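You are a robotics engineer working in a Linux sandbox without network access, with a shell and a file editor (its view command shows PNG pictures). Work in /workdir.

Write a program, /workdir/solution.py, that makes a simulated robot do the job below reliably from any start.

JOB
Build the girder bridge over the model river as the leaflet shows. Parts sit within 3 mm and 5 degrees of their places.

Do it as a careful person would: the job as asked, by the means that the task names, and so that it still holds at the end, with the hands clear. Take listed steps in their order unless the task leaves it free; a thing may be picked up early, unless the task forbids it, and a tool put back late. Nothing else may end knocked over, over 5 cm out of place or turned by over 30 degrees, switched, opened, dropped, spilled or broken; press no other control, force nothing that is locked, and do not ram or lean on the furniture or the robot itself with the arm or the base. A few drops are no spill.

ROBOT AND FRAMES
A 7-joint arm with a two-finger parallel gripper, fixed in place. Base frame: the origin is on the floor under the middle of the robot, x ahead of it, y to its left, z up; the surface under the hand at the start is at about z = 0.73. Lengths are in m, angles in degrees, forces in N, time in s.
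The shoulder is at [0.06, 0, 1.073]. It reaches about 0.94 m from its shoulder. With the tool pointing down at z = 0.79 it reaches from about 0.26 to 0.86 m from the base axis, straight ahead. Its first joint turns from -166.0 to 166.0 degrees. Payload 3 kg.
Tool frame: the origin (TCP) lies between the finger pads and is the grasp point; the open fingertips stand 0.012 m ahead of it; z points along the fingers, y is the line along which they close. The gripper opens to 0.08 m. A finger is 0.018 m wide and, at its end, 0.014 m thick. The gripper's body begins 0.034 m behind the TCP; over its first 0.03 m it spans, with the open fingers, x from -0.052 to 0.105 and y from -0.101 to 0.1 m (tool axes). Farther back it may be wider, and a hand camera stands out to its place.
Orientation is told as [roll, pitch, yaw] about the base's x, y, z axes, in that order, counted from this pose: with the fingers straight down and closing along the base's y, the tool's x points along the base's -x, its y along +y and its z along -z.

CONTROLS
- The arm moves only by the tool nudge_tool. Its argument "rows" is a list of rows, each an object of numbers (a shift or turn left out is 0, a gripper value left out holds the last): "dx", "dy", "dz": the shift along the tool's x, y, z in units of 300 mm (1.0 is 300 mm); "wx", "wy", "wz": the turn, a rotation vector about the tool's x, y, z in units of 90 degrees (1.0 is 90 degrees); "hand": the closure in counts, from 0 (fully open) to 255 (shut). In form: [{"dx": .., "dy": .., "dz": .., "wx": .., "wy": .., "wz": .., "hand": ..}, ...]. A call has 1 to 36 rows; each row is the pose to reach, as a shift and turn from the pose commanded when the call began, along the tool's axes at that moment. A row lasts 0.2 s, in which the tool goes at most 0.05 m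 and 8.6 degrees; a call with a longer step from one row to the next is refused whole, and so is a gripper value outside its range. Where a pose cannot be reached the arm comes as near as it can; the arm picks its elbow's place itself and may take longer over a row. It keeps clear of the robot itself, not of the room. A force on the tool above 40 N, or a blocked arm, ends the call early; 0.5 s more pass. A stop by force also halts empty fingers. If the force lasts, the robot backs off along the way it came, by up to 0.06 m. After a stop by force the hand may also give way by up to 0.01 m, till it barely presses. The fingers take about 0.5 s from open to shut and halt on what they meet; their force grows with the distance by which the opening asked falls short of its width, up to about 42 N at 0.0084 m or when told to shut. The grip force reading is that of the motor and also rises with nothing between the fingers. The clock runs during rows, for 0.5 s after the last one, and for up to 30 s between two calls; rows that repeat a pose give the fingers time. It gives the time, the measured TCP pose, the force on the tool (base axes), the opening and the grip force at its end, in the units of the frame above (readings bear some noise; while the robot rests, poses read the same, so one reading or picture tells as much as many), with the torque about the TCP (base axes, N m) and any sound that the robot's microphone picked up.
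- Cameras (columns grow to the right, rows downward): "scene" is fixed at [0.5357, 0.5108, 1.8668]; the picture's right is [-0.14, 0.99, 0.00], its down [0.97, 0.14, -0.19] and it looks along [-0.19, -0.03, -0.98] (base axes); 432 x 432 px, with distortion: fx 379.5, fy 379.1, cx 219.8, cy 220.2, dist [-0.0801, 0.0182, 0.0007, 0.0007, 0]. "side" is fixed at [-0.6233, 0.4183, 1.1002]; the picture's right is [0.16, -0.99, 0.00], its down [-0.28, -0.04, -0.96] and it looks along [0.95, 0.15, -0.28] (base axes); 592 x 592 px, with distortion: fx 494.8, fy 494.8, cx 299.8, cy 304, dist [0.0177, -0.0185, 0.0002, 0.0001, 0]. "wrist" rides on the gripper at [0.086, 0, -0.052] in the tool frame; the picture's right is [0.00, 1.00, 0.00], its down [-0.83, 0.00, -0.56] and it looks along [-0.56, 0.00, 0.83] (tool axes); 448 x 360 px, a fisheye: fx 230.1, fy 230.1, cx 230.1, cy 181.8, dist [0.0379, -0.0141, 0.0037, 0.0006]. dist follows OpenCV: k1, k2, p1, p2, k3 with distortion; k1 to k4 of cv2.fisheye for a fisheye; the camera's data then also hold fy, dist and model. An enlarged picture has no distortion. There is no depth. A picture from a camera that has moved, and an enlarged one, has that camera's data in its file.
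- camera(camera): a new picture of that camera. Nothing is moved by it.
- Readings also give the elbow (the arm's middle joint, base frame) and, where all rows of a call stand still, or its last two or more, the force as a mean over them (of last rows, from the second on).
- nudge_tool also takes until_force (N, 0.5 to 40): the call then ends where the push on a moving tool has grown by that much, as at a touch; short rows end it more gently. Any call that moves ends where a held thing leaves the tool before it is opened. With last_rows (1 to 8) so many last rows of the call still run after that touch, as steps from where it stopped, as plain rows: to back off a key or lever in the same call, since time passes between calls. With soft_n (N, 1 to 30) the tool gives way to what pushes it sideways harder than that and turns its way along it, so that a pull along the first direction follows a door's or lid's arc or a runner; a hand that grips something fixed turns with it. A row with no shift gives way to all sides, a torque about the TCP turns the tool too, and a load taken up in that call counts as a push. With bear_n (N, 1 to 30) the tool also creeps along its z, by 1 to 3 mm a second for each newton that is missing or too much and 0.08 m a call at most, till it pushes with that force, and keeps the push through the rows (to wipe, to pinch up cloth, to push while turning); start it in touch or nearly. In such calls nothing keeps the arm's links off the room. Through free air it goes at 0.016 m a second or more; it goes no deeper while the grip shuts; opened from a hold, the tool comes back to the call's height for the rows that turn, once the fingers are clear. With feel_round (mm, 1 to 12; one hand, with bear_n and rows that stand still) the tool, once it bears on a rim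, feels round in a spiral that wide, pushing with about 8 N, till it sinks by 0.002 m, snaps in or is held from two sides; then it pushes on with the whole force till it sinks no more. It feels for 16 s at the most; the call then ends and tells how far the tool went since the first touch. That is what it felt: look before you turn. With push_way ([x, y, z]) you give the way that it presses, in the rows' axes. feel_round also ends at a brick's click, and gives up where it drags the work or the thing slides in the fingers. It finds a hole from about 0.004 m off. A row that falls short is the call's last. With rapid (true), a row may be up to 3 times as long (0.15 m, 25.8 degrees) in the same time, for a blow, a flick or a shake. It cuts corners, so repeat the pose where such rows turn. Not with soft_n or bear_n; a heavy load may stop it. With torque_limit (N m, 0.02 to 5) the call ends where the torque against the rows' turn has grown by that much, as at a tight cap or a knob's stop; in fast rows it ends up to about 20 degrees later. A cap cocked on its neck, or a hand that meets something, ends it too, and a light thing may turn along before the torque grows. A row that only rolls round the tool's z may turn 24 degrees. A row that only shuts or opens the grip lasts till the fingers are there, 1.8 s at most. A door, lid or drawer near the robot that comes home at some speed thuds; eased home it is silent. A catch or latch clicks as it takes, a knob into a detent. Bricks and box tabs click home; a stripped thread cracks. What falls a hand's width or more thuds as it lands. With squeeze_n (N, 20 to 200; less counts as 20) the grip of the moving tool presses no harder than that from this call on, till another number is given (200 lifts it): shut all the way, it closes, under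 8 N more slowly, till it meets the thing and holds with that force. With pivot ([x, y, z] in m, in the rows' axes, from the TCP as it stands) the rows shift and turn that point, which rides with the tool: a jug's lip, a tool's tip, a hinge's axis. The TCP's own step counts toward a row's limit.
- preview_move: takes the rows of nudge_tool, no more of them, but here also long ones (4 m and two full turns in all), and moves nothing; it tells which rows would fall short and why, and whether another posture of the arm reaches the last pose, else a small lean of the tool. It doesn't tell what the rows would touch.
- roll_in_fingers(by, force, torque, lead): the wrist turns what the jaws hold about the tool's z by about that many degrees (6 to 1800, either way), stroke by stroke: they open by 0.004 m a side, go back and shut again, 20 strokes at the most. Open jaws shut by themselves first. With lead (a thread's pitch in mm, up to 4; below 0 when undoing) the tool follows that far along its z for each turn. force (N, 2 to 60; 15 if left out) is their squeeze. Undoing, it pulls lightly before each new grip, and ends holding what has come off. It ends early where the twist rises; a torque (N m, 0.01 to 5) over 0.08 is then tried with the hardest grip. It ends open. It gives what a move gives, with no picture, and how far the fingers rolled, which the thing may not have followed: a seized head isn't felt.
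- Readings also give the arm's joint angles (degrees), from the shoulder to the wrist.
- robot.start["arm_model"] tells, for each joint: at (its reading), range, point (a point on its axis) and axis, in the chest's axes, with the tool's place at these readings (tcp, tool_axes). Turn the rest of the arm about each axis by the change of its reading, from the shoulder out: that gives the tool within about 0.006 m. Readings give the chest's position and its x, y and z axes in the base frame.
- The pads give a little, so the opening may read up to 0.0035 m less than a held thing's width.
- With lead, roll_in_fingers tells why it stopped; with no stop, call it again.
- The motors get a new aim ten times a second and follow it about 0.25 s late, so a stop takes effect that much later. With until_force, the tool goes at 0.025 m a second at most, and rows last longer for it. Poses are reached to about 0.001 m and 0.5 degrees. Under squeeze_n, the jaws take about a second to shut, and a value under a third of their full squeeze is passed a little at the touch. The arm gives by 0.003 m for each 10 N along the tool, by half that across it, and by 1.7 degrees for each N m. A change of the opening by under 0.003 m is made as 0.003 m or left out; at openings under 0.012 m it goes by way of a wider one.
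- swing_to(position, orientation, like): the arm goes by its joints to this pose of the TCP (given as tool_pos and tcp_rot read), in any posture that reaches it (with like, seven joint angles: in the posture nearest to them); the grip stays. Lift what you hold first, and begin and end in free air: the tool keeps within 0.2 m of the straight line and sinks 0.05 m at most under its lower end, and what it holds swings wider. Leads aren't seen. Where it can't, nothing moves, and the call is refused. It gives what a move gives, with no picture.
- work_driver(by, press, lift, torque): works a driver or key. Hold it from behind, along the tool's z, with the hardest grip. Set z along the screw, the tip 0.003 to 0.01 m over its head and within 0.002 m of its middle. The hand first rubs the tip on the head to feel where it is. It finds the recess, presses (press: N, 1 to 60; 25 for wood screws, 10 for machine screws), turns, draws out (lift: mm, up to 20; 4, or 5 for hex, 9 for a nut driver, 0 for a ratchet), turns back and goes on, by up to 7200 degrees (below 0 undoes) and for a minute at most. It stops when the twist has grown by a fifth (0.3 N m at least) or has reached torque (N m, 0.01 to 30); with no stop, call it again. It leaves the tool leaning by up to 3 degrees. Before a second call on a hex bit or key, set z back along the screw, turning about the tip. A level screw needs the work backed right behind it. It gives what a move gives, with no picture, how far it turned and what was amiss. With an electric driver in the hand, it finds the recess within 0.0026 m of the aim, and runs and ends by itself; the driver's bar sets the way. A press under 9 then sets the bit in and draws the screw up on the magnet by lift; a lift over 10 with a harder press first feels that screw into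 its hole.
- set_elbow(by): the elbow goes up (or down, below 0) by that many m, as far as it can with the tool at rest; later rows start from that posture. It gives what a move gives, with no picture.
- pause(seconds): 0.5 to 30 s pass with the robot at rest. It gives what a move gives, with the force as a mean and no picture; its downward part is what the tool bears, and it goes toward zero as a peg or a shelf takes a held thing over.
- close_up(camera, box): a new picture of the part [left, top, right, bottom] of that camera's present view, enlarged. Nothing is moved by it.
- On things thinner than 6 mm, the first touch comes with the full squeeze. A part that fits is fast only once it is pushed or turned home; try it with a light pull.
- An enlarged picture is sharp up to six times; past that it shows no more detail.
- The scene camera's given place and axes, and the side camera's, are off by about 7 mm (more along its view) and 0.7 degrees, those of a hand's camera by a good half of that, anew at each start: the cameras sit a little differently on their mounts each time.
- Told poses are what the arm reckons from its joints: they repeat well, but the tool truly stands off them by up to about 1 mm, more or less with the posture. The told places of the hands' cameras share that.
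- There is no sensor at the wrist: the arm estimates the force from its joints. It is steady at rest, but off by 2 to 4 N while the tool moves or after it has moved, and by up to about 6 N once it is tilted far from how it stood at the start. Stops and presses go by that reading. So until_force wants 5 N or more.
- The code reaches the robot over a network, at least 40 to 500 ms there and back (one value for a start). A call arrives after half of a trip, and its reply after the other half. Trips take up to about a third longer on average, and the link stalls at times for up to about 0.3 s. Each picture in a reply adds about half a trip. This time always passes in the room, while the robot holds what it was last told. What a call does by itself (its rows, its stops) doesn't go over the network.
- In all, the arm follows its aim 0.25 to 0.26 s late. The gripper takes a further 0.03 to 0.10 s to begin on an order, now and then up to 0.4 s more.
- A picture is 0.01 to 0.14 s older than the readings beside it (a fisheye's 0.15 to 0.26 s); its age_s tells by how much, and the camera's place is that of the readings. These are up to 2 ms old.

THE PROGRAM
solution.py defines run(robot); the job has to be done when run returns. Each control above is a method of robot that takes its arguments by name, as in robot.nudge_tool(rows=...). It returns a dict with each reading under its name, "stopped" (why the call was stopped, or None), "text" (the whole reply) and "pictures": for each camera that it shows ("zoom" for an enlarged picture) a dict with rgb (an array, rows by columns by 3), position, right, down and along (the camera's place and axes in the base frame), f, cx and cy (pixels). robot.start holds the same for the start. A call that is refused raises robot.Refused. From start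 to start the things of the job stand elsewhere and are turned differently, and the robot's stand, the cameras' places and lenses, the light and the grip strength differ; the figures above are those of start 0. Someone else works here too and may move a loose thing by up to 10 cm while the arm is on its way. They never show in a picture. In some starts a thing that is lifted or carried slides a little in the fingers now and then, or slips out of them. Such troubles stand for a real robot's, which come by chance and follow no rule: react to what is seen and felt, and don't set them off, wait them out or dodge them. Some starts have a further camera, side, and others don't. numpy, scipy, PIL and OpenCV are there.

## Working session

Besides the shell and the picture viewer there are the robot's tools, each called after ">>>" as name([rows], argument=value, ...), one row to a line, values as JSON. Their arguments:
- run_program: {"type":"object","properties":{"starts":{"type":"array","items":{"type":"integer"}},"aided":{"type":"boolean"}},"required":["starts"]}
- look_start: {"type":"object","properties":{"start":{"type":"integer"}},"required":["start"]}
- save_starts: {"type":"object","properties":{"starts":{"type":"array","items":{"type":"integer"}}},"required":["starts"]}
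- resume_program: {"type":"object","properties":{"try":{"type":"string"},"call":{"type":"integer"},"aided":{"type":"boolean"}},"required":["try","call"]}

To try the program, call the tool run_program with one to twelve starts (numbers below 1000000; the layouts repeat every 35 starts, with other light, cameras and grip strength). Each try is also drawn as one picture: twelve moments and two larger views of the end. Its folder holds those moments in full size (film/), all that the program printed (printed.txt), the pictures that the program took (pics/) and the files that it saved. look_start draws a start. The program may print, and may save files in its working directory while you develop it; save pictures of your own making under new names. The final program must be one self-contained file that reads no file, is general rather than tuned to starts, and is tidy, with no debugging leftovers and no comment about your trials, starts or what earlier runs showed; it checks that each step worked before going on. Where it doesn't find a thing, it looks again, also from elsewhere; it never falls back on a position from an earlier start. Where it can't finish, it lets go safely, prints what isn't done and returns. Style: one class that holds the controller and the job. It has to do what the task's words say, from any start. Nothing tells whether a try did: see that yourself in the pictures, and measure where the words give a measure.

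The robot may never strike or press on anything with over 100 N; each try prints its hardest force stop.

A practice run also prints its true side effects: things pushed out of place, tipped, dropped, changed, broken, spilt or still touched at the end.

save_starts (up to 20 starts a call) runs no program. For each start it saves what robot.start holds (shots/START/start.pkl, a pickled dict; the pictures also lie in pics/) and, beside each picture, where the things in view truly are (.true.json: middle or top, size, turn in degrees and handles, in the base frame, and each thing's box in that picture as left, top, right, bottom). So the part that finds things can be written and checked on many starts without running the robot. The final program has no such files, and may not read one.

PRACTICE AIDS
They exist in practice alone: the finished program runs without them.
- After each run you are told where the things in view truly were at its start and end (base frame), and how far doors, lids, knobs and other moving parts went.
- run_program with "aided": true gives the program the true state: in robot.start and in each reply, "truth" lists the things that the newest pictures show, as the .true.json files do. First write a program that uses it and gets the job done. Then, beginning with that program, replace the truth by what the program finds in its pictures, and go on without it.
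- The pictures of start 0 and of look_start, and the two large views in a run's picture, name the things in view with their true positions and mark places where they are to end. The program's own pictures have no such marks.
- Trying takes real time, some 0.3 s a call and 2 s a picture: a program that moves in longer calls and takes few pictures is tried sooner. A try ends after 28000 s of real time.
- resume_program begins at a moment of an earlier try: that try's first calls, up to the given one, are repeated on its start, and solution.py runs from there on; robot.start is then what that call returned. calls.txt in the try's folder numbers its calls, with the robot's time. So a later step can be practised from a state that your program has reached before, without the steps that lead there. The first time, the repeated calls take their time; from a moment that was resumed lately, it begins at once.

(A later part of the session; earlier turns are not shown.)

```bash
cd /workdir && ls && wc -l src/*.py && cat src/a_head.py src/b_shapes.py
```

```text
__pycache__
dev
pics
runs
shots
solution.py
src
src_v1
src_v2
src_v3
src_v4
src_v5
start0
tmp
   80 src/a_head.py
  157 src/b_shapes.py
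  321 src/c_vision.py
  212 src/d_plan.py
  747 src/e_main.py
 1517 total
"""Builds the girder bridge: piers, caps, girders, cross beams, track and railings.

Every thing is known by its shape. The wrist camera finds it by fitting the shape's
edges to pictures; the same shapes keep the hand clear of what stands around.
Lengths are in mm and angles in degrees, except where the robot is spoken to.
"""
from functools import cache
from itertools import islice, product
from types import SimpleNamespace as Record

import cv2
import numpy as np
from scipy.spatial.transform import Rotation

TABLE = 730.0
SHOULDER = np.array([60.0, 0.0, 1073.0])
X, Y, Z = np.eye(3)


# ---------------------------------------------------------------- poses

def frame(place=(0, 0, 0), axes=np.eye(3)):
    pose = np.eye(4)
    pose[:3, :3], pose[:3, 3] = axes, place
    return pose


def shift(x=0.0, y=0.0, z=0.0):
    return frame((x, y, z))


def turn(axis, degrees=1.0):
    vector = np.multiply(axis, degrees, dtype=float)
    return frame(axes=Rotation.from_rotvec(vector, degrees=True).as_matrix())


def inv(pose):
    return np.linalg.inv(pose)


def apply(pose, points):
    return points @ pose[:3, :3].T + pose[:3, 3]


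def step_of(pose):
    """The shift and the rotation vector that make up a pose."""
    return np.r_[pose[:3, 3], Rotation.from_matrix(pose[:3, :3]).as_rotvec(degrees=True)]


def pose_of(step):
    return frame(step[:3]) @ turn(step[3:])


def gap(first, second):
    """The distance and the angle between two poses."""
    step = step_of(inv(first) @ second)
    return np.linalg.norm(step[:3]), np.linalg.norm(step[3:])


def heading(vector):
    return np.degrees(np.arctan2(vector[1], vector[0]))


def levelled(pose):
    """The level pose on the table with the same place and heading."""
    return shift(*pose[:2, 3], TABLE) @ turn(Z, heading(pose[:, 0]))


def wrap(degrees):
    return (degrees + 180) % 360 - 180


def unit(vectors):
    return vectors / (np.linalg.norm(vectors, axis=-1, keepdims=True) + 1e-12)


def without(items, unwanted):
    return [item for item in items if item is not unwanted]


# ---------------------------------------------------------------- shapes

def block(x, y, z, chamfer=0.0, skin=True):
    """A box. A single number spans both sides; the chamfer is on top, or below if negative."""
    spans = [(-s, s) if np.isscalar(s) else s for s in (x, y, z)]
    low, high = np.array(spans, float).T
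    return Record(low=low, high=high, chamfer=chamfer, skin=skin)


def mirrored(*blocks):
    """The blocks with their mirror images in x and y."""
    found = {}
    for b, sx, sy in product(blocks, (1, -1), (1, -1)):
        ends = np.sort([b.low * (sx, sy, 1), b.high * (sx, sy, 1)], axis=0)
        found[tuple(ends.flat)] = block(*ends.T, b.chamfer, b.skin)
    return list(found.values())


def planes_of(b):
    """Rows (n, d) such that n.p <= d inside the block."""
    up, end = (1, b.high[2]) if b.chamfer >= 0 else (-1, -b.low[2])
    rows = [np.r_[s * axis, max(s * axis @ b.low, s * axis @ b.high)]
            for axis, s in product((X, Y, Z), (1, -1))]
    rows += [(row + (0, 0, up, end - abs(b.chamfer))) / 2 ** 0.5 for row in rows[:4]]
    return np.array(rows)


def edges_of(b):
    cut = abs(b.chamfer)
    levels = [(b.low[2], 0), (b.high[2], 0)]
    if b.chamfer > 0:
        levels[1:] = [(b.high[2] - cut, 0), (b.high[2], cut)]
    elif b.chamfer < 0:
        levels[:1] = [(b.low[2], cut), (b.low[2] + cut, 0)]
    rings = []
    for z, inset in levels:
        (x0, y0), (x1, y1) = b.low[:2] + inset, b.high[:2] - inset
        rings.append(np.array([(x0, y0, z), (x1, y0, z), (x1, y1, z), (x0, y1, z)]))
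    edges = [pair for ring in rings for pair in zip(ring, np.roll(ring, 1, axis=0))]
    return edges + [pair for lower, upper in zip(rings, rings[1:]) for pair in zip(lower, upper)]


def inside(planes, points):
    return (points @ planes[..., :3].transpose(0, 2, 1) <= planes[:, None, :, 3]).all(2).any(0)


def make_solid(blocks):
    """A union of blocks, as far as it hides other things or stands in the way."""
    lows, highs = np.array([b.low for b in blocks]), np.array([b.high for b in blocks])
    low, high = lows.min(0), highs.max(0)
    return Record(lows=lows, highs=highs, low=low, high=high, middle=(low + high) / 2,
                  vertices=np.array([list(product(*zip(b.low, b.high))) for b in blocks]),
                  planes=np.array([planes_of(b) for b in blocks]))


def edge_points(blocks, planes, spacing, holes):
    """Points on the creases of a union of blocks and on the rims of its holes, with their directions."""
    points, ways = [], []
    for start, end in (edge for b in blocks for edge in edges_of(b)):
        length = np.linalg.norm(end - start)
        count = int(np.ceil(length / spacing)) + (length < 6) if length > 3 else 0
        points += [start + (end - start) * (k + 0.5) / count for k in range(count)]
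        ways += [(end - start) / length] * count
    points, first = np.unique(np.round(points, 3), axis=0, return_index=True)
    ways = np.array(ways)[first]
    across = unit(np.cross(ways, (0.3, 0.5, 0.7)))
    filled = sum(inside(planes, points + 0.2 * (np.cos(a) * across + np.sin(a) * np.cross(ways, across)))
                 for a in np.arange(24) * np.pi / 12)
    crease = (abs(filled - 12) > 1) & (filled < 23)
    points, ways = list(points[crease]), list(ways[crease])
    for (x, z, radius), side, angle in product(holes, (1, -1), np.arange(12) * np.pi / 6):
        points.append((side * x + radius * np.cos(angle), radius * np.sin(angle), z))
        ways.append((-np.sin(angle), np.cos(angle), 0))
    return np.array(points), np.array(ways)


def skin_points(blocks, planes, spacing):
    """Points on the bare faces of the blocks that carry the thing's colour, with their normals."""
    points, normals = [], []
    for b, axis, side in product([b for b in blocks if b.skin], range(3), (0, 1)):
        counts = np.ceil((b.high - b.low) / spacing).astype(int)
        for share in product(*[[side] if k == axis else (np.arange(n) + 0.5) / n for k, n in enumerate(counts)]):
            points.append(b.low + (b.high - b.low) * share)
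            normals.append(np.eye(3)[axis] * (2 * side - 1))
    points, normals = np.array(points), np.array(normals)
    bare = ~inside(planes, points + 0.2 * normals)
    return points[bare], normals[bare]


def make_shape(name, blocks, tint, spacing=3.0, holes=()):
    """A solid that can also be recognised: by its edges and by its tint."""
    shape = make_solid(blocks)
    shape.name, shape.tint = name, tint
    shape.points, shape.ways = edge_points(blocks, shape.planes, spacing, holes)
    shape.skin, shape.normals = skin_points(blocks, shape.planes, 4 * spacing)
    return shape


def with_edges(shape, index):
    """The shape with these of its edge points only."""
    return Record(**{**vars(shape), 'points': shape.points[index], 'ways': shape.ways[index]})


def assembly(things):
    """One shape for the edges of several (shape, pose) pairs that stand square to each other."""
    whole = Record(name='bridge', middle=np.zeros(3), low=np.full(3, -200), high=np.full(3, 200))
    whole.points = np.vstack([apply(pose, shape.points) for shape, pose in things])
    whole.ways = np.vstack([shape.ways @ pose[:3, :3].T for shape, pose in things])
    whole.planes = np.vstack([shape.planes * (1, 1, 1, -1) @ inv(pose) * (1, 1, 1, -1) for shape, pose in things])
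    return whole


# A tint holds the ranges of log(red / green), log(blue / green) and log(green), less those of wood.
GREEN = (-1.0, -0.25), (-1.5, 0.0), (-1.5, 1.5)
RED = (0.4, 2.0), (-0.2, 0.4), (-2.0, 0.5)
BLUE = (-0.6, -0.26), (0.36, 0.9), (-1.8, 0.2)
GREY = (-0.28, -0.11), (0.18, 0.45), (-0.6, 2.0)
CREAM = (-0.2, -0.11), (0.07, 0.21), (-0.4, 2.0)
WOOD = (-0.08, 0.15), (-0.25, 0.12), (-1.0, 1.0)
DARK = (-0.1, 0.3), (-0.1, 0.35), (-3.0, -0.6)

# Each part lies along its x, is gripped across its y and has its lowest point at z = 0.
BASE = make_shape('base', mirrored(
    block((60, 145), 65, (0, 15)), block(60, 65, (0, 15), skin=False),
    block((63.5, 68.5), 45.5, (15, 24), 1.8, False), block((101.5, 106.5), 45.5, (15, 24), 1.8, False),
    block((63.5, 106.5), (40.5, 45.5), (15, 24), 1.8, False)), GREEN, 6)
PIER = make_shape('pier', mirrored(
    block(40, 16.1, (0.5, 45.6)), block((10.2, 15.8), 2.8, (45.6, 54.2), skin=False)), GREY)
CAP = make_shape('cap', mirrored(
    block(45, 19, (0, 10)), block((22.5, 26.5), 14, (10, 17), 1.3), block((33.5, 37.5), 14, (10, 17), 1.3)),
    CREAM, holes=[(13, 10, 3.4)])
GIRDER = make_shape('girder', mirrored(
    block(115, 3, (6, 30)), block((104.5, 114), 3, (0, 6), -2), block(25.5, 3, (30, 38), 1.4),
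    block((38.5, 89.5), 3, (30, 38), 1.4), block((102.5, 115), 3, (30, 38), 1.4)), RED)
BEAM = make_shape('cross beam', mirrored(
    block(26.5, 6, (0, 5)), block(36, 6, (5, 14)), block((33.5, 36), 6, (0, 5)),
    block((29.5, 36), 6, (14, 20), 1.3), block((36, 52), 6, (0, 20))), BLUE, holes=[(45, 20, 2.8)])
TRACK = make_shape('track', mirrored(
    block(115, 29, (5, 9), skin=False), block((102.5, 111.5), 22, (0, 5), -2, False),
    block(115, (16, 18), (12, 17.5), skin=False),
    *[block((x - 4.5, x + 4.5), 27, (9, 12)) for x in range(0, 109, 18)]), DARK, 6)
RAILING = make_shape('railing', mirrored(
    block((94.2, 97.8), 1.8, (0, 10)), block(102, 3, (10, 16)), block(102, 2.5, (34, 38)), block(22, 2.5, (16, 34)),
    block((22, 98), 1.2, (24, 26.4)), *[block((x - 2, x + 2), 2, (16, 34)) for x in (48, 74, 99.6)]), GREY)
BEVELLED_RAILING = make_shape('railing', [
    block(102, 3.1, (10.25, 16), 0.25), block(102, 2.1, (16, 34), 0.25), block(102, 2.6, (34.25, 38), 0.25)], GREY, 0.8)
RAILING_ENDS = with_edges(BEVELLED_RAILING, abs(BEVELLED_RAILING.points[:, 0]) > 101)
BOARD = make_shape('board', [
    block(125, 155, (0, 8)), block(121, (149, 155), (8, 26)),
    *[block((x - 10, x + 10), (66, 82), (8, 19)) for x in (-96, 96)],
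    *[block((x - 5, x + 5), (y - 3, y + 3), (8, 22)) for x in (-85, 85) for y in (109.5, 122.5)]], WOOD, 8)
LEAFLET = make_shape('leaflet', [block(210, (0, 297), (-2, 0))], GREY, 12)
LEAFLET_LEAN = shift(z=8) @ turn(X, 60)
WALL = make_solid([block(2000, (0, 500), (0, 2000))])
TABLE_TOP = make_solid([block(2000, 2000, (-500, 0))])
```

```bash
cd /workdir && cat src/c_vision.py src/d_plan.py
```

```text
# ---------------------------------------------------------------- seeing

OPPONENT = np.array([[0.33, 0.34, 0.33], [1.2, -1.2, 0], [0.5, 0.5, -1.0]], np.float32)

# Doubts: shifts along and turns about three axes.
ON_TABLE = (20, 20, 0.5, 0.1, 0.1, 10)
LYING = (10, 10, 3, 4, 4, 10)
FALLEN = (10, 10, 6, 8, 8, 10)
UNMOVED = (1.5, 1.5, 1, 0.7, 0.7, 0.7)


def camera_of(picture):
    axes = Rotation.from_matrix(np.array([picture[k] for k in ('right', 'down', 'along')]).T).as_matrix()
    return frame(np.multiply(picture['position'], 1000), axes)


def make_view(picture, mount=np.eye(4)):
    """A pinhole picture with its camera (corrected by 'mount'), its colour slopes and its tints."""
    told = camera_of(picture)
    rgb = picture['rgb'].astype(np.float32)
    fine, soft = (cv2.GaussianBlur(rgb, (0, 0), sigma) for sigma in (0.7, 2.0))
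    red, green, blue = np.log(fine + 8).transpose(2, 0, 1)
    tints = np.dstack([red - green, blue - green, green])
    wood = tints[(red - green > 0.05) & (red - green < 0.5) & (blue - green < -0.22)]
    tints -= np.median(wood, axis=0) if len(wood) > 2000 else (0.18, -0.36, 4.8)
    return Record(told=told, camera=told @ mount, f=picture['f'], centre=np.array([picture['cx'], picture['cy']]),
                  size=len(rgb), light=soft + 14, tints=tints, hand=[], maps={},
                  du=cv2.Sobel(fine, -1, 1, 0) / 8, dv=cv2.Sobel(fine, -1, 0, 1) / 8)


def project(view, points):
    """Pixels and depths of points given in the base frame."""
    local = (points - view.camera[:3, 3]) @ view.camera[:3, :3]
    depth = np.maximum(local[..., 2], 1.0)
    return local[..., :2] / depth[..., None] * view.f + view.centre, depth


def sample(image, pixels):
    grid = pixels.reshape(len(pixels), -1, 2).astype(np.float32)
    values = cv2.remap(image, grid, None, cv2.INTER_LINEAR, borderMode=cv2.BORDER_CONSTANT)
    return values.reshape(pixels.shape[:-1] + image.shape[2:])


def hidden(points, eye, things):
    """Which points lie behind one of the things, (shape, pose) pairs, as seen from the eye."""
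    covered = np.zeros(len(points), bool)
    for shape, pose in things:
        local, source = apply(inv(pose), points), apply(inv(pose), eye)
        rays = unit(local - source)
        to_middle = shape.middle - source
        aside = np.linalg.norm(np.cross(rays, to_middle), axis=1)
        near = np.flatnonzero(~covered & (aside < np.linalg.norm(shape.high - shape.middle)))
        normals, bounds = shape.planes[..., :3].reshape(-1, 3), shape.planes[..., 3].ravel() - 0.08
        rate = normals @ (source - local[near]).T + 1e-9
        reach = ((bounds[:, None] - normals @ local[near].T) / rate).reshape(len(shape.planes), 10, -1)
        entering = rate.reshape(reach.shape) < 0
        enter, leave = np.where(entering, reach, 0).max(1), np.where(entering, 1, reach).min(1)
        covered[near] = (enter < leave).any(0)
    return covered


def in_sight(view, points, things):
    pixels, depth = project(view, points)
    seen = (depth > 20) & (pixels > 3).all(1) & (pixels < view.size - 4).all(1)
    seen[seen] = ~hidden(points[seen], view.camera[:3, 3], things + view.hand)
    return seen


def likeness(tints, tint):
    """1 where the colour lies in the tint's range, fading to 0 outside it."""
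    low, high = np.array(tint, np.float32).T
    outside = np.maximum(np.maximum(low - tints, tints - high), 0)
    return np.exp(-(outside ** 2).sum(-1) / 0.05 ** 2)


def evidence(contrast):
    return contrast ** 2 / (contrast ** 2 + 0.05 ** 2)


def find_edges(view, pixels, normals, spread):
    """Looks along the normals for edges; gives the likely offset to one, and the belief in it."""
    pitch = 0.5 if spread < 3 else 1.0
    count = int((2.5 * spread + 1) / pitch) + 1
    offsets = np.arange(-count, count + 1) * pitch
    lines = pixels[:, None] + offsets[:, None] * normals[:, None]
    du, dv, light = (sample(image, lines) for image in (view.du, view.dv, view.light))
    nu, nv = normals.T[..., None, None].astype(np.float32)
    across, along = du * nu + dv * nv, dv * nu - du * nv
    height = np.linalg.norm(across @ OPPONENT.T, axis=2)
    before, here, after = height[:, :-2], height[:, 1:-1], height[:, 2:]
    peak = (here > before) & (here >= after)
    place = offsets[1:-1] + peak * pitch * 0.5 * (before - after) / np.minimum(before + after - 2 * here, -1e-6)
    contrast = [np.linalg.norm(slope / (light + 1) @ OPPONENT.T, axis=2)[:, 1:-1] for slope in (across, along)]
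    weight = peak * evidence(np.maximum(contrast[0] - contrast[1], 0)) * np.exp(-0.5 * (place / spread) ** 2)
    total = weight.sum(1)
    return (weight ** 2 * place).sum(1) / ((weight ** 2).sum(1) + 1e-9), np.minimum(total, weight.max(1))


def visible_edges(view, shape, pose, others):
    points, ways = apply(pose, shape.points), shape.ways @ pose[:3, :3].T
    sideways = np.linalg.norm(np.cross(ways, unit(points - view.camera[:3, 3])), axis=1) > 0.2
    return np.flatnonzero(sideways & in_sight(view, points, [(shape, pose), *others]))


def edge_equations(view, points, ways, about, spread):
    """Pixel offsets of edge points, their weights, and how they change with a step of the
    thing (along the axes of the pose 'about') and with a step of the camera."""
    pixels, depth = project(view, points)
    normals = unit((project(view, points + 0.1 * ways)[0] - pixels) @ [[0, 1], [-1, 0]])
    width = np.clip(spread * view.f / np.median(depth), 1.0, 14.0)
    offsets, belief = find_edges(view, pixels, normals, width)
    lean = -((pixels - view.centre) * normals).sum(1, keepdims=True)
    slope = np.hstack([view.f * normals, lean]) / depth[:, None] @ view.camera[:3, :3].T
    rates = []
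    for pose in (about, view.camera):
        twist = np.radians(np.cross(points - pose[:3, 3], slope))
        rates.append(np.hstack([slope @ pose[:3, :3], twist @ pose[:3, :3]]))
    return offsets, belief, width, np.hstack([rates[0], -rates[1]])


def fit(shape, pose, views, doubt, spread=3.0, axes=None, others=(), mount_doubt=None):
    """Moves a shape until its edges lie on those of the pictures.

    'pose' is where it is expected and 'doubt' by how much that may be off (three shifts and
    three turns along 'axes', the base's if left out). 'spread' is how far to look for the
    edges. With 'mount_doubt', the camera's place on the hand is corrected in the same fit.
    The result's match tells how well its edges show on average, and its support how much
    more they show in sum than edges would by chance.
    """
    about = frame(apply(pose, shape.middle)) if axes is None else axes
    mount = inv(views[0].told) @ views[0].camera
    stiffness = np.r_[doubt, mount_doubt if mount_doubt else [1e-6] * 6] ** -2.0
    state = np.zeros(12)
    spreads = np.r_[np.geomspace(spread, 0.3, max(2, int(2.5 * np.log2(spread / 0.3)))), 0.3, 0.3]
    for turn_number, spread in enumerate(spreads):
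        moved = about @ pose_of(state[:6])
        now = moved @ inv(about) @ pose
        if turn_number in (0, len(spreads) // 2):
            chosen = [visible_edges(view, shape, now, others) for view in views]
        matrix, vector, beliefs = np.diag(stiffness), -stiffness * state, [np.zeros(0)]
        for view, index in zip(views, chosen):
            if mount_doubt:
                view.camera = view.told @ mount @ pose_of(state[6:])
            if len(index):
                offsets, belief, width, rates = edge_equations(
                    view, apply(now, shape.points[index]), shape.ways[index] @ now[:3, :3].T,
                    frame(moved[:3, 3], about[:3, :3]), spread)
                weights = belief * min(1, 80 / len(index)) / (0.25 + 0.15 * width ** 2)
                matrix += rates.T * weights @ rates
                vector += rates.T @ (weights * offsets)
                beliefs.append(belief)
        state += np.linalg.solve(matrix, vector)
    beliefs = np.concatenate(beliefs)
    return Record(shape=shape, pose=about @ pose_of(state[:6]) @ inv(about) @ pose, count=len(beliefs),
                  match=beliefs.sum() / (len(beliefs) + 1), support=(beliefs - 0.25).sum() / len(shape.points),
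                  mount=mount @ pose_of(state[6:]))


def top_and_ring(shape, pose):
    """Points on the coloured faces that look up, and points in a ring just around them."""
    top = shape.skin[shape.normals @ pose[2, :3] > 0.4]
    up = (abs(pose[2, :3]) / (shape.high - shape.low)).argmax()
    shares = np.array([s for s in product(np.linspace(-1, 1, 5), repeat=3) if s[up] == 0 and max(np.abs(s)) == 1])
    ring = shape.middle + shares * (shape.high - shape.middle + 6)
    ring[:, up] = top[:, up].mean() if len(top) else 0
    return apply(pose, top), apply(pose, ring)


def colour_match(view, shape, pose, others=()):
    """How well the shape's tint shows on it and not around it, where no other thing accounts for it."""
    eye, alike, means = view.camera[:3, 3], [thing for thing in others if thing[0].tint is shape.tint], []
    for points in top_and_ring(shape, pose):
        points = points[in_sight(view, points, [(shape, pose), *others])]
        weights = 1 - 0.8 * hidden(3 * points - 2 * eye, eye, alike)
        tints = sample(view.tints, project(view, points)[0]) if len(points) else np.zeros((0, 3))
        means.append(weights @ likeness(tints, shape.tint) / max(len(points), 1))
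    return means[0] - 0.6 * means[1]


def best_fit(shape, starts, views, doubt, spreads=(2,), axes=None, others=()):
    """The best of the fits from several starts, of which the first is the expected pose.

    Its score tells how well its edges and its colour show; its merit, by which rival fits
    are ranked, also counts how many edges it accounts for.
    """
    results = [fit(shape, start, views, doubt, spread, axes, others) for start, spread in product(starts, spreads)]
    for result in results:
        result.colour = np.mean([colour_match(view, shape, result.pose, others) for view in views])
        result.score = result.match * result.colour
        result.merit = result.support / len(views) * (0.3 + max(result.colour, 0))
    return max(results, key=lambda result: result.merit * (1 - 0.008 * sum(gap(result.pose, starts[0]))))


def fit_held(shape, hold, tool, views):
    """The best fit of a part that was last seen at 'hold' in the tool's frame, and may have slid between the pads."""
    # Only the edges that run from pad to pad show such a slide well, so they count several times.
    crosswise = abs(shape.ways @ hold[1, :3]) > 0.9
    shape = with_edges(shape, np.repeat(np.arange(len(crosswise)), np.where(crosswise, 4, 1)))

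    def tries(pose, *slides):
        return [fit(shape, tool @ shift(x, 0, z) @ turn(Y, pitch) @ pose, views, (1.5, 0.5, 1.5, 0.4, 1, 0.4), 1.2, tool)
                for x, z, pitch in product(*slides)]

    def worth(result):
        slide = sum(gap(tool, result.pose @ inv(hold)))
        return (result.match - 0.25) * min(result.count / (results[0].count + 1) + 0.2, 1) * (1 - 0.008 * slide)

    results = tries(hold, (0, 4, -4), (0, 4), (0, 3, -3, 6, -6))
    if max(results, key=worth).match < 0.47:
        results += tries(hold, (0, 5, -5, 10, -10), (0, 4, 8), (0, 5, -5, 9, -9, 13, -13))
    results += tries(inv(tool) @ max(results, key=worth).pose, (0, 1.7, -1.7), (0, 1.5, -1.5), (0.5, -0.5))
    return max(results, key=worth)


def swung(shape, pose, vector):
    """The pose turned about the middle of the shape."""
    return pose @ frame(shape.middle) @ turn(vector) @ frame(-shape.middle)


def resting(shape, roll, pitch, height):
    """The pose of a shape that is rolled and pitched, with its lowest point at a height over the origin."""
    tipped = turn(Y, pitch) @ turn(X, roll)
    return shift(*-apply(tipped, shape.middle)[:2], height - apply(tipped, shape.vertices)[..., 2].min()) @ tipped


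def plan_maps(view, grid, level):
    """The picture laid out on a level grid: edge evidence in eight directions, and the tints."""
    key = (level, grid.shape, *grid[0, 0], *grid[1, 1])
    if key not in view.maps:
        fine = cv2.resize(grid, None, fx=2, fy=2)
        pixels = project(view, np.dstack([fine, np.full(fine.shape[:2], level)]))[0].astype(np.float32)
        du, dv = (sample(slope / view.light @ OPPONENT.T, pixels) for slope in (view.du, view.dv))
        uu, uv, vv = ((a * b).sum(2) for a, b in ((du, du), (du, dv), (dv, dv)))
        east, north = (np.gradient(pixels, axis=k) for k in (1, 0))
        edges = []
        for angle in np.arange(8, dtype=np.float32) * np.pi / 8:
            u, v = unit(np.cos(angle) * east + np.sin(angle) * north).transpose(2, 0, 1)
            along = u * u * uu + 2 * u * v * uv + v * v * vv
            contrast = np.maximum(np.sqrt(abs(uu + vv - along)) - np.sqrt(abs(along)), 0)
            edges.append(cv2.GaussianBlur(cv2.dilate(evidence(contrast), None), (0, 0), 1.0)[::2, ::2])
        view.maps[key] = (255 * np.array(edges)).astype(np.uint8), sample(view.tints, pixels[::2, ::2]).astype(np.float16)
    return view.maps[key]


def sweep(views, shape, rest, centre, reach, cell, count):
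    """Tries a resting shape at every place and heading around a centre; gives the likeliest, with their votes."""
    points, ways = apply(rest, shape.points), shape.ways @ rest[:3, :3].T
    seen = ~hidden(points, np.array([0, 0, TABLE + 500]), [(shape, rest)]) & (abs(ways[:, 2]) < 0.6)
    choose = np.random.default_rng(0).permutation
    index = choose(np.flatnonzero(seen))[:80]
    top, ring = top_and_ring(shape, rest)
    top = choose(top)[:24]
    points, angles = np.vstack([points[index], top, ring]), heading(ways[index].T)
    weights = np.r_[[1 / len(index)] * len(index), [0.8 / max(len(top), 1)] * len(top), [-0.4 / len(ring)] * len(ring)]
    levels = np.round(points[:, 2] / (4 * cell)) * 4 * cell
    radius = np.linalg.norm(points[:, :2], axis=1).max()
    margin, size = 50 * int(np.ceil(radius / cell / 50 + 0.02)), 2 * int(reach / cell) + 1
    line = (np.arange(size + 2 * margin) - size // 2 - margin) * float(cell)
    grid = np.stack(np.meshgrid(centre[0] + line, centre[1] + line), axis=2)
    layers = {}
    for level in set(levels):
        edges, tints = zip(*[plan_maps(view, grid, level) for view in views])
        colours = [likeness(tint.astype(np.float32), shape.tint) for tint in tints]
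        layers[level] = [*np.mean(edges, axis=0, dtype=np.float32) / 255, np.mean(colours, axis=0)]
    best, best_yaw = np.zeros((2, size, size), np.float32)
    for yaw in np.arange(0, 180 if abs(rest[2, 2]) > 0.999 and not shape.middle[1] else 360, 115 * cell / radius):
        cells = np.round(apply(turn(Z, yaw), points)[:, :2] / cell).astype(int) + margin
        kinds = np.r_[np.round((angles + yaw) / 22.5).astype(int) % 8, [8] * (len(top) + len(ring))]
        total = np.zeros((size, size), np.float32)
        for (i, j), level, kind, weight in zip(cells, levels, kinds, weights):
            cv2.scaleAdd(layers[level][kind][j:j + size, i:i + size], weight, total, total)
        best_yaw[total > best] = yaw
        np.maximum(best, total, out=best)
    found = []
    for _ in range(count):
        j, i = np.unravel_index(best.argmax(), best.shape)
        found.append((best[j, i], shift(*grid[j + margin, i + margin]) @ turn(Z, best_yaw[j, i]) @ rest))
        cv2.circle(best, (int(i), int(j)), 6, 0, -1)
    return found


def detect(views, shape, rests, centre, reach, cell=2.5, count=4, doubt=FALLEN, others=()):
    """Fits of the shape in pictures, the best first."""
    guesses = [guess for rest in rests for guess in sweep(views, shape, rest, centre, reach, cell, count)]
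    poses = []
    for vote, pose in sorted(guesses, key=lambda guess: -guess[0]):
        rivals = sum(np.linalg.norm(apply(pose, shape.middle) - apply(other, shape.middle)) < 25 for other in poses)
        if vote > 0.6 and rivals < 4 and len(poses) < 4 * count:
            poses.append(pose)
    results = [best_fit(shape, [pose], views, doubt, (0.6 * cell, 1.6 * cell), others=others) for pose in poses]
    return sorted(results, key=lambda result: -result.merit)


def polish(found, views, others):
    """Tries a doubtful fit of a fallen part again, tilted and lifted a little."""
    if found.score > 0.48:
        return found
    starts = [swung(found.shape, found.pose, vector) for vector in (0 * X, 14 * X, -14 * X, 3 * Y, -3 * Y)]
    starts += [shift(z=z) @ found.pose for z in (4, -4)]
    return best_fit(found.shape, starts, views, FALLEN, others=others)


def find_wall(view, board, side):
    """Where a wall meets the table beside a board (side: +1 or -1 along its x), or None."""
    best, wall = 0.6, None
    distances, along = np.arange(130, 600, 2.0), np.arange(-250, 151, 20.0)
    points = np.stack(np.broadcast_arrays(along[None] * -side, distances[:, None], 0.0), axis=2).reshape(-1, 3)
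    for angle in range(-20, 21):
        axes = board @ turn(Z, angle - 90 * side)
        spots = apply(axes, points)
        seen = in_sight(view, spots, []).reshape(len(distances), -1)
        tints = sample(view.tints, project(view, spots)[0][None])[0]
        grey = ((tints[:, 0] < -0.06) & (tints[:, 1] > 0.12)).reshape(seen.shape) & seen
        for k in range(5, len(distances) - 40):
            beyond = grey[k:k + 40].sum() / (seen[k:k + 40].sum() + 30)
            step = (grey[k:k + 4].sum() - grey[k - 4:k].sum()) / (seen[k:k + 4].sum() + 5)
            if beyond > 0.8 and step > best:
                best, wall = step, axes @ shift(0, distances[k] - 1, 0)
    return wall


# ---------------------------------------------------------------- the hand and its room

TOOL_DOWN = np.diag([-1.0, 1.0, -1.0])
CAMERA = np.array([86.0, 0.0, -52.0])
FINGERTIP, PAD_HALF = 12.0, 9.0
UPPER_ARM, FOREARM, LONGEST = 326.6, 392.8, 710.0


@cache
def make_hand(opening, with_camera=True):
    """The hand in the tool's frame, with the clearance that each of its blocks should keep."""
    inner = opening / 2
    fingers = mirrored(block(PAD_HALF, (inner, inner + 14), (-6.5, FINGERTIP)),
                       block(10.5, (inner + 1, inner + 20), (-15, -6.5)),
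                       block(10.5, (inner + 3, inner + 27), (-34, -15)))
    body = [block(21, 101, (-100, -34)), block((-54, -21), 30, (-86, -48))]
    if with_camera:
        body += [block((76, 113), 13, (-88, -52)), block((21, 80), 13, (-105, -70)),
                 block(50, 100, (-150, -100)), block(62, 62, (-270, -150))]
    hand = make_solid(fingers + body)
    hand.margins = np.array([0.7] * 2 + [2.0] * 4 + [7.0] * len(body))
    return hand


def boxes_of(things):
    """Centres, axes and half sizes of the blocks of (solid, pose) pairs."""
    return (np.vstack([apply(pose, (solid.lows + solid.highs) / 2) for solid, pose in things]),
            np.array([pose[:3, :3] for solid, pose in things for _ in solid.lows]),
            np.vstack([(solid.highs - solid.lows) / 2 for solid, _ in things]))


def clearance(boxes, obstacles, enough=40.0):
    """For each box, its distance from the nearest obstacle (at least); negative where they overlap."""
    offsets = np.einsum('bki,abk->abi', obstacles[1], boxes[0][:, None] - obstacles[0])
    rough = np.linalg.norm(np.maximum(abs(offsets) - obstacles[2], 0), axis=2)
    a, b = np.nonzero(rough - np.linalg.norm(boxes[2], axis=1)[:, None] < enough)
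    axes = np.einsum('nki,nkj->nij', obstacles[1][b], boxes[1][a])
    own = np.broadcast_to(np.eye(3), axes.shape)
    other = axes.transpose(0, 2, 1)
    crossed = np.cross(own[:, :, None], other[:, None]).reshape(-1, 9, 3)
    ways = np.concatenate([own, other, unit(crossed + 1e-6)], axis=1)
    apart = (abs(ways @ offsets[a, b, :, None]) - abs(ways) @ obstacles[2][b, :, None]
             - abs(ways @ axes) @ boxes[2][a, :, None]).max((1, 2), initial=-np.inf)
    nearest = np.full(len(boxes[0]), enough)
    np.minimum.at(nearest, a, apart)
    return nearest


def room(hand, tools, obstacles):
    """How much more than its margins the hand keeps from the obstacles at these poses."""
    spare = clearance(boxes_of([(hand, tool) for tool in tools]), obstacles)
    return (spare.reshape(len(tools), -1) - hand.margins).min()


def overlap(first, second):
    return -clearance(boxes_of([first]), boxes_of([second])).min()


def twist_of(tools):
    """The wrist's twist against the arm, for one tool pose or many."""
    axes = (tools[..., :3, :3] @ TOOL_DOWN).T
    yaw = heading((axes[0, 0] + axes[1, 1], axes[0, 1] - axes[1, 0]))
    return wrap(heading((tools[..., :3, 3] - SHOULDER).T) - yaw + 45).T - 45


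def posture(tool):
    """Splits a tool pose into its place, the wrist's twist and the tool's lean, as seen from the shoulder."""
    bearing, twist = heading(tool[:3, 3] - SHOULDER), twist_of(tool)
    lean = turn(Z, -bearing) @ tool @ frame(axes=TOOL_DOWN) @ turn(Z, twist)
    return np.r_[tool[:3, 3], twist, step_of(lean)[3:]]


def tool_at(values):
    """The inverse of posture()."""
    toward = frame(values[:3]) @ turn(Z, heading(values[:3] - SHOULDER))
    return toward @ turn(values[4:]) @ turn(Z, -values[3]) @ frame(axes=TOOL_DOWN)


def wrist_of(tools):
    """The places of the flange and of the wrist as seen from the shoulder, and the normal of the arm's plane."""
    flange = tools[..., :3, 3] - 207 * tools[..., :3, 2] - SHOULDER
    side = unit(np.cross(Z, flange))
    return flange, flange - 88 * unit(np.cross(tools[..., :3, 2], side)), side


def within_reach(tool):
    """The tool pose, drawn toward the shoulder if the arm would have to straighten for it."""
    wrist = wrist_of(tool)[1]
    return frame(unit(wrist * (1, 1, 0)) * min(LONGEST - np.linalg.norm(wrist), 0)) @ tool


def strain(tools):
    """A cost for nearing the limits of the arm, or for bending the wrist so far back that it may flip over."""
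    way, (flange, wrist, side) = tools[..., :3, 2], wrist_of(tools)
    stretch, radius = np.linalg.norm(wrist, axis=-1), np.linalg.norm(flange[..., :2], axis=-1)
    corner = np.arccos(np.minimum((stretch ** 2 + FOREARM ** 2 - UPPER_ARM ** 2) / (2 * stretch * FOREARM), 1))
    slope = np.arctan2(way[..., 2], (way * np.cross(side, Z)).sum(-1))
    sideways = np.arcsin(abs((way * side).sum(-1)))
    bend = np.degrees(np.arcsin(wrist[..., 2] / stretch) - corner - slope - 0.4 * sideways) - 12
    twist = abs(twist_of(tools) + 45)
    cost = np.maximum([(stretch - 685) / 12, (280 - radius) / 40, (twist - 110) / 25, -bend / 5], 0).sum(0)
    beyond = (stretch > LONGEST) | (radius < 170) | (twist > 150) | (bend < -25) | (way[..., 2] > -0.45)
    return cost + 100 * beyond


def tool_by_joints(model, joints):
    """The tool's pose at these joint angles."""
    pose = shift(z=SHOULDER[2])
    for point, axis, angle in zip(model['point'], model['axis'], np.subtract(joints, model['at'])):
        pivot = frame(np.multiply(point, 1000))
        pose = pose @ pivot @ turn(axis, angle) @ inv(pivot)
    return pose @ frame(np.multiply(model['tcp'], 1000), Rotation.from_matrix(model['tool_axes']).as_matrix().T)


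def blend(start, end, most_shift=45.0, most_turn=8.0, late=0):
    """Poses from one tool pose to another. The wrist turns the way its joint allows, late (1) or early (-1)."""
    first, last = posture(start), posture(end)
    count = 1
    while True:
        poses = [tool_at(first + (last - first) * np.repeat([share, share - late * share * (1 - share)], (3, 4)))
                 for share in np.linspace(0, 1, count + 1)]
        excess = np.max([np.divide(gap(a, b), (most_shift, most_turn)) for a, b in zip(poses, poses[1:])])
        if excess <= 1:
            return poses[1:]
        count = max(count + 1, int(count * excess))


def rows_of(start, poses):
    """The poses as rows for the arm, with turns that run on past a half turn."""
    rows, last = [], np.zeros(3)
    for pose in poses:
        place, vector = np.split(step_of(inv(start) @ pose), 2)
        last = min(vector, vector - 360 * unit(vector), key=lambda option: np.linalg.norm(option - last))
        rows.append(dict(zip(('dx', 'dy', 'dz', 'wx', 'wy', 'wz'), np.r_[place / 300, last / 90].tolist())))
    return rows


def raised(tool, height):
    """The tool pose that much higher, with the pads staying in their planes."""
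    way = Z - tool[2, 1] * tool[:3, 1]
    return frame(way * height / way[2]) @ tool


def backed(tool, distance):
    """The tool pose drawn back along the fingers."""
    return tool @ shift(z=-distance)


def slender(shape):
    return shape is GIRDER or shape is RAILING


def roll_of(pose):
    """How far a part is rolled about its length from standing upright."""
    return heading(pose[2, [2, 1]])


def grip_depth(shape, x, roll):
    """The height of the flanks of a rolled part at this point of its length, and how far down the pads may go."""
    points = shape.vertices[(shape.lows[:, 0] < x + PAD_HALF) & (shape.highs[:, 0] > x - PAD_HALF)].reshape(-1, 3)
    _, spans, heights = apply(turn(X, roll), points).T
    flanks = heights[spans < spans.min() + 0.6], heights[spans > spans.max() - 0.6]
    if roll % 90:
        return min(flank.max() for flank in flanks), 9
    both = np.concatenate(flanks)
    return both.max(), 6.4 if shape is TRACK and roll % 180 == 0 else min(np.ptp(both) - 1.5, 20)


def pad_contact(points):
    """Where the pads meet a part, given its edge points in the tool's frame, and whether they meet it broadly."""
    between, near = (points[(abs(points[:, 0]) < PAD_HALF + play) & (points[:, 2] < FINGERTIP + play)]
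                     for play in (-0.9, 2))
    if len(between) < 4:
        return 0, 0, False
    low, high = between[:, 1].min(), between[:, 1].max()
    patches = [np.ptp(between[abs(between[:, 1] - side) < 0.6], axis=0).max() for side in (low, high)]
    return low, high, min(patches) > 8 and np.ptp(near[:, 1]) < high - low + 1.1


def grasps(shape, roll):
    """Ways to grip a part that is rolled by this much: their costs, widths and tool poses in its frame.

    At a multiple of 90 degrees the pads lie on its faces; otherwise they pinch two of its edges.
    """
    closing, up = turn(X, roll)[1:3, :3]
    pitches, cants = (0, 10, -10, 20, -20, *range(30, 61, 5), *range(-60, -29, 5)), (0, 5, -5, 10, -10)
    if slender(shape) and roll % 180:
        # The jaws don't square a plate by its edges, and the camera has to face it to tell how it hangs.
        pitches, cants = [pitch for pitch in pitches if pitch >= 0], (0,)
    cants = [(cant, turn(X, cant)) for cant in ((0,) if roll % 90 else cants)]
    half, options = shape.high[0], []
    for way, offset in product((1, -1), [x for x in range(-98, 99, 14) if abs(x) <= half - PAD_HALF]):
        along = np.cross(way * closing, -up)
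        axes = frame(axes=np.array([along, way * closing, -up]).T)
        top, depth = grip_depth(shape, offset * along[0], roll)
        for pitch, short in product(pitches, np.arange(0, min(depth - 2.9, 8), 2.5)):
            lean = turn(Y, pitch)
            drop = FINGERTIP * lean[2, 2] + PAD_HALF * abs(lean[2, 0])
            pose = frame(offset * along + up * (top - depth + short + drop)) @ axes @ lean
            low, high, sure = pad_contact(apply(inv(pose), shape.points))
            cost = (abs(offset) / 35 + max(pitch, -1.4 * pitch) / (2 * min(depth, 15)) + 6 * short / depth
                    + 4 * (not sure))
            # The camera has to see the held part well, and of a plain railing also the face of its end.
            cost += max(35 + offset - half, 0) / 8
            if shape is RAILING and roll == 0:
                eye = abs(apply(pose, CAMERA)) - shape.high
                cost += max(27 - heading(eye[[2, 0]]), 0) / 3 + abs(pitch) / 20
            pose = pose @ shift(y=(low + high) / 2)
            options += [(cost + abs(cant) / 4, round(high - low, 1), pose @ tilt) for cant, tilt in cants]
    return [np.array(column) for column in zip(*[option for option in options if 3 < option[1] < 72])]
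```

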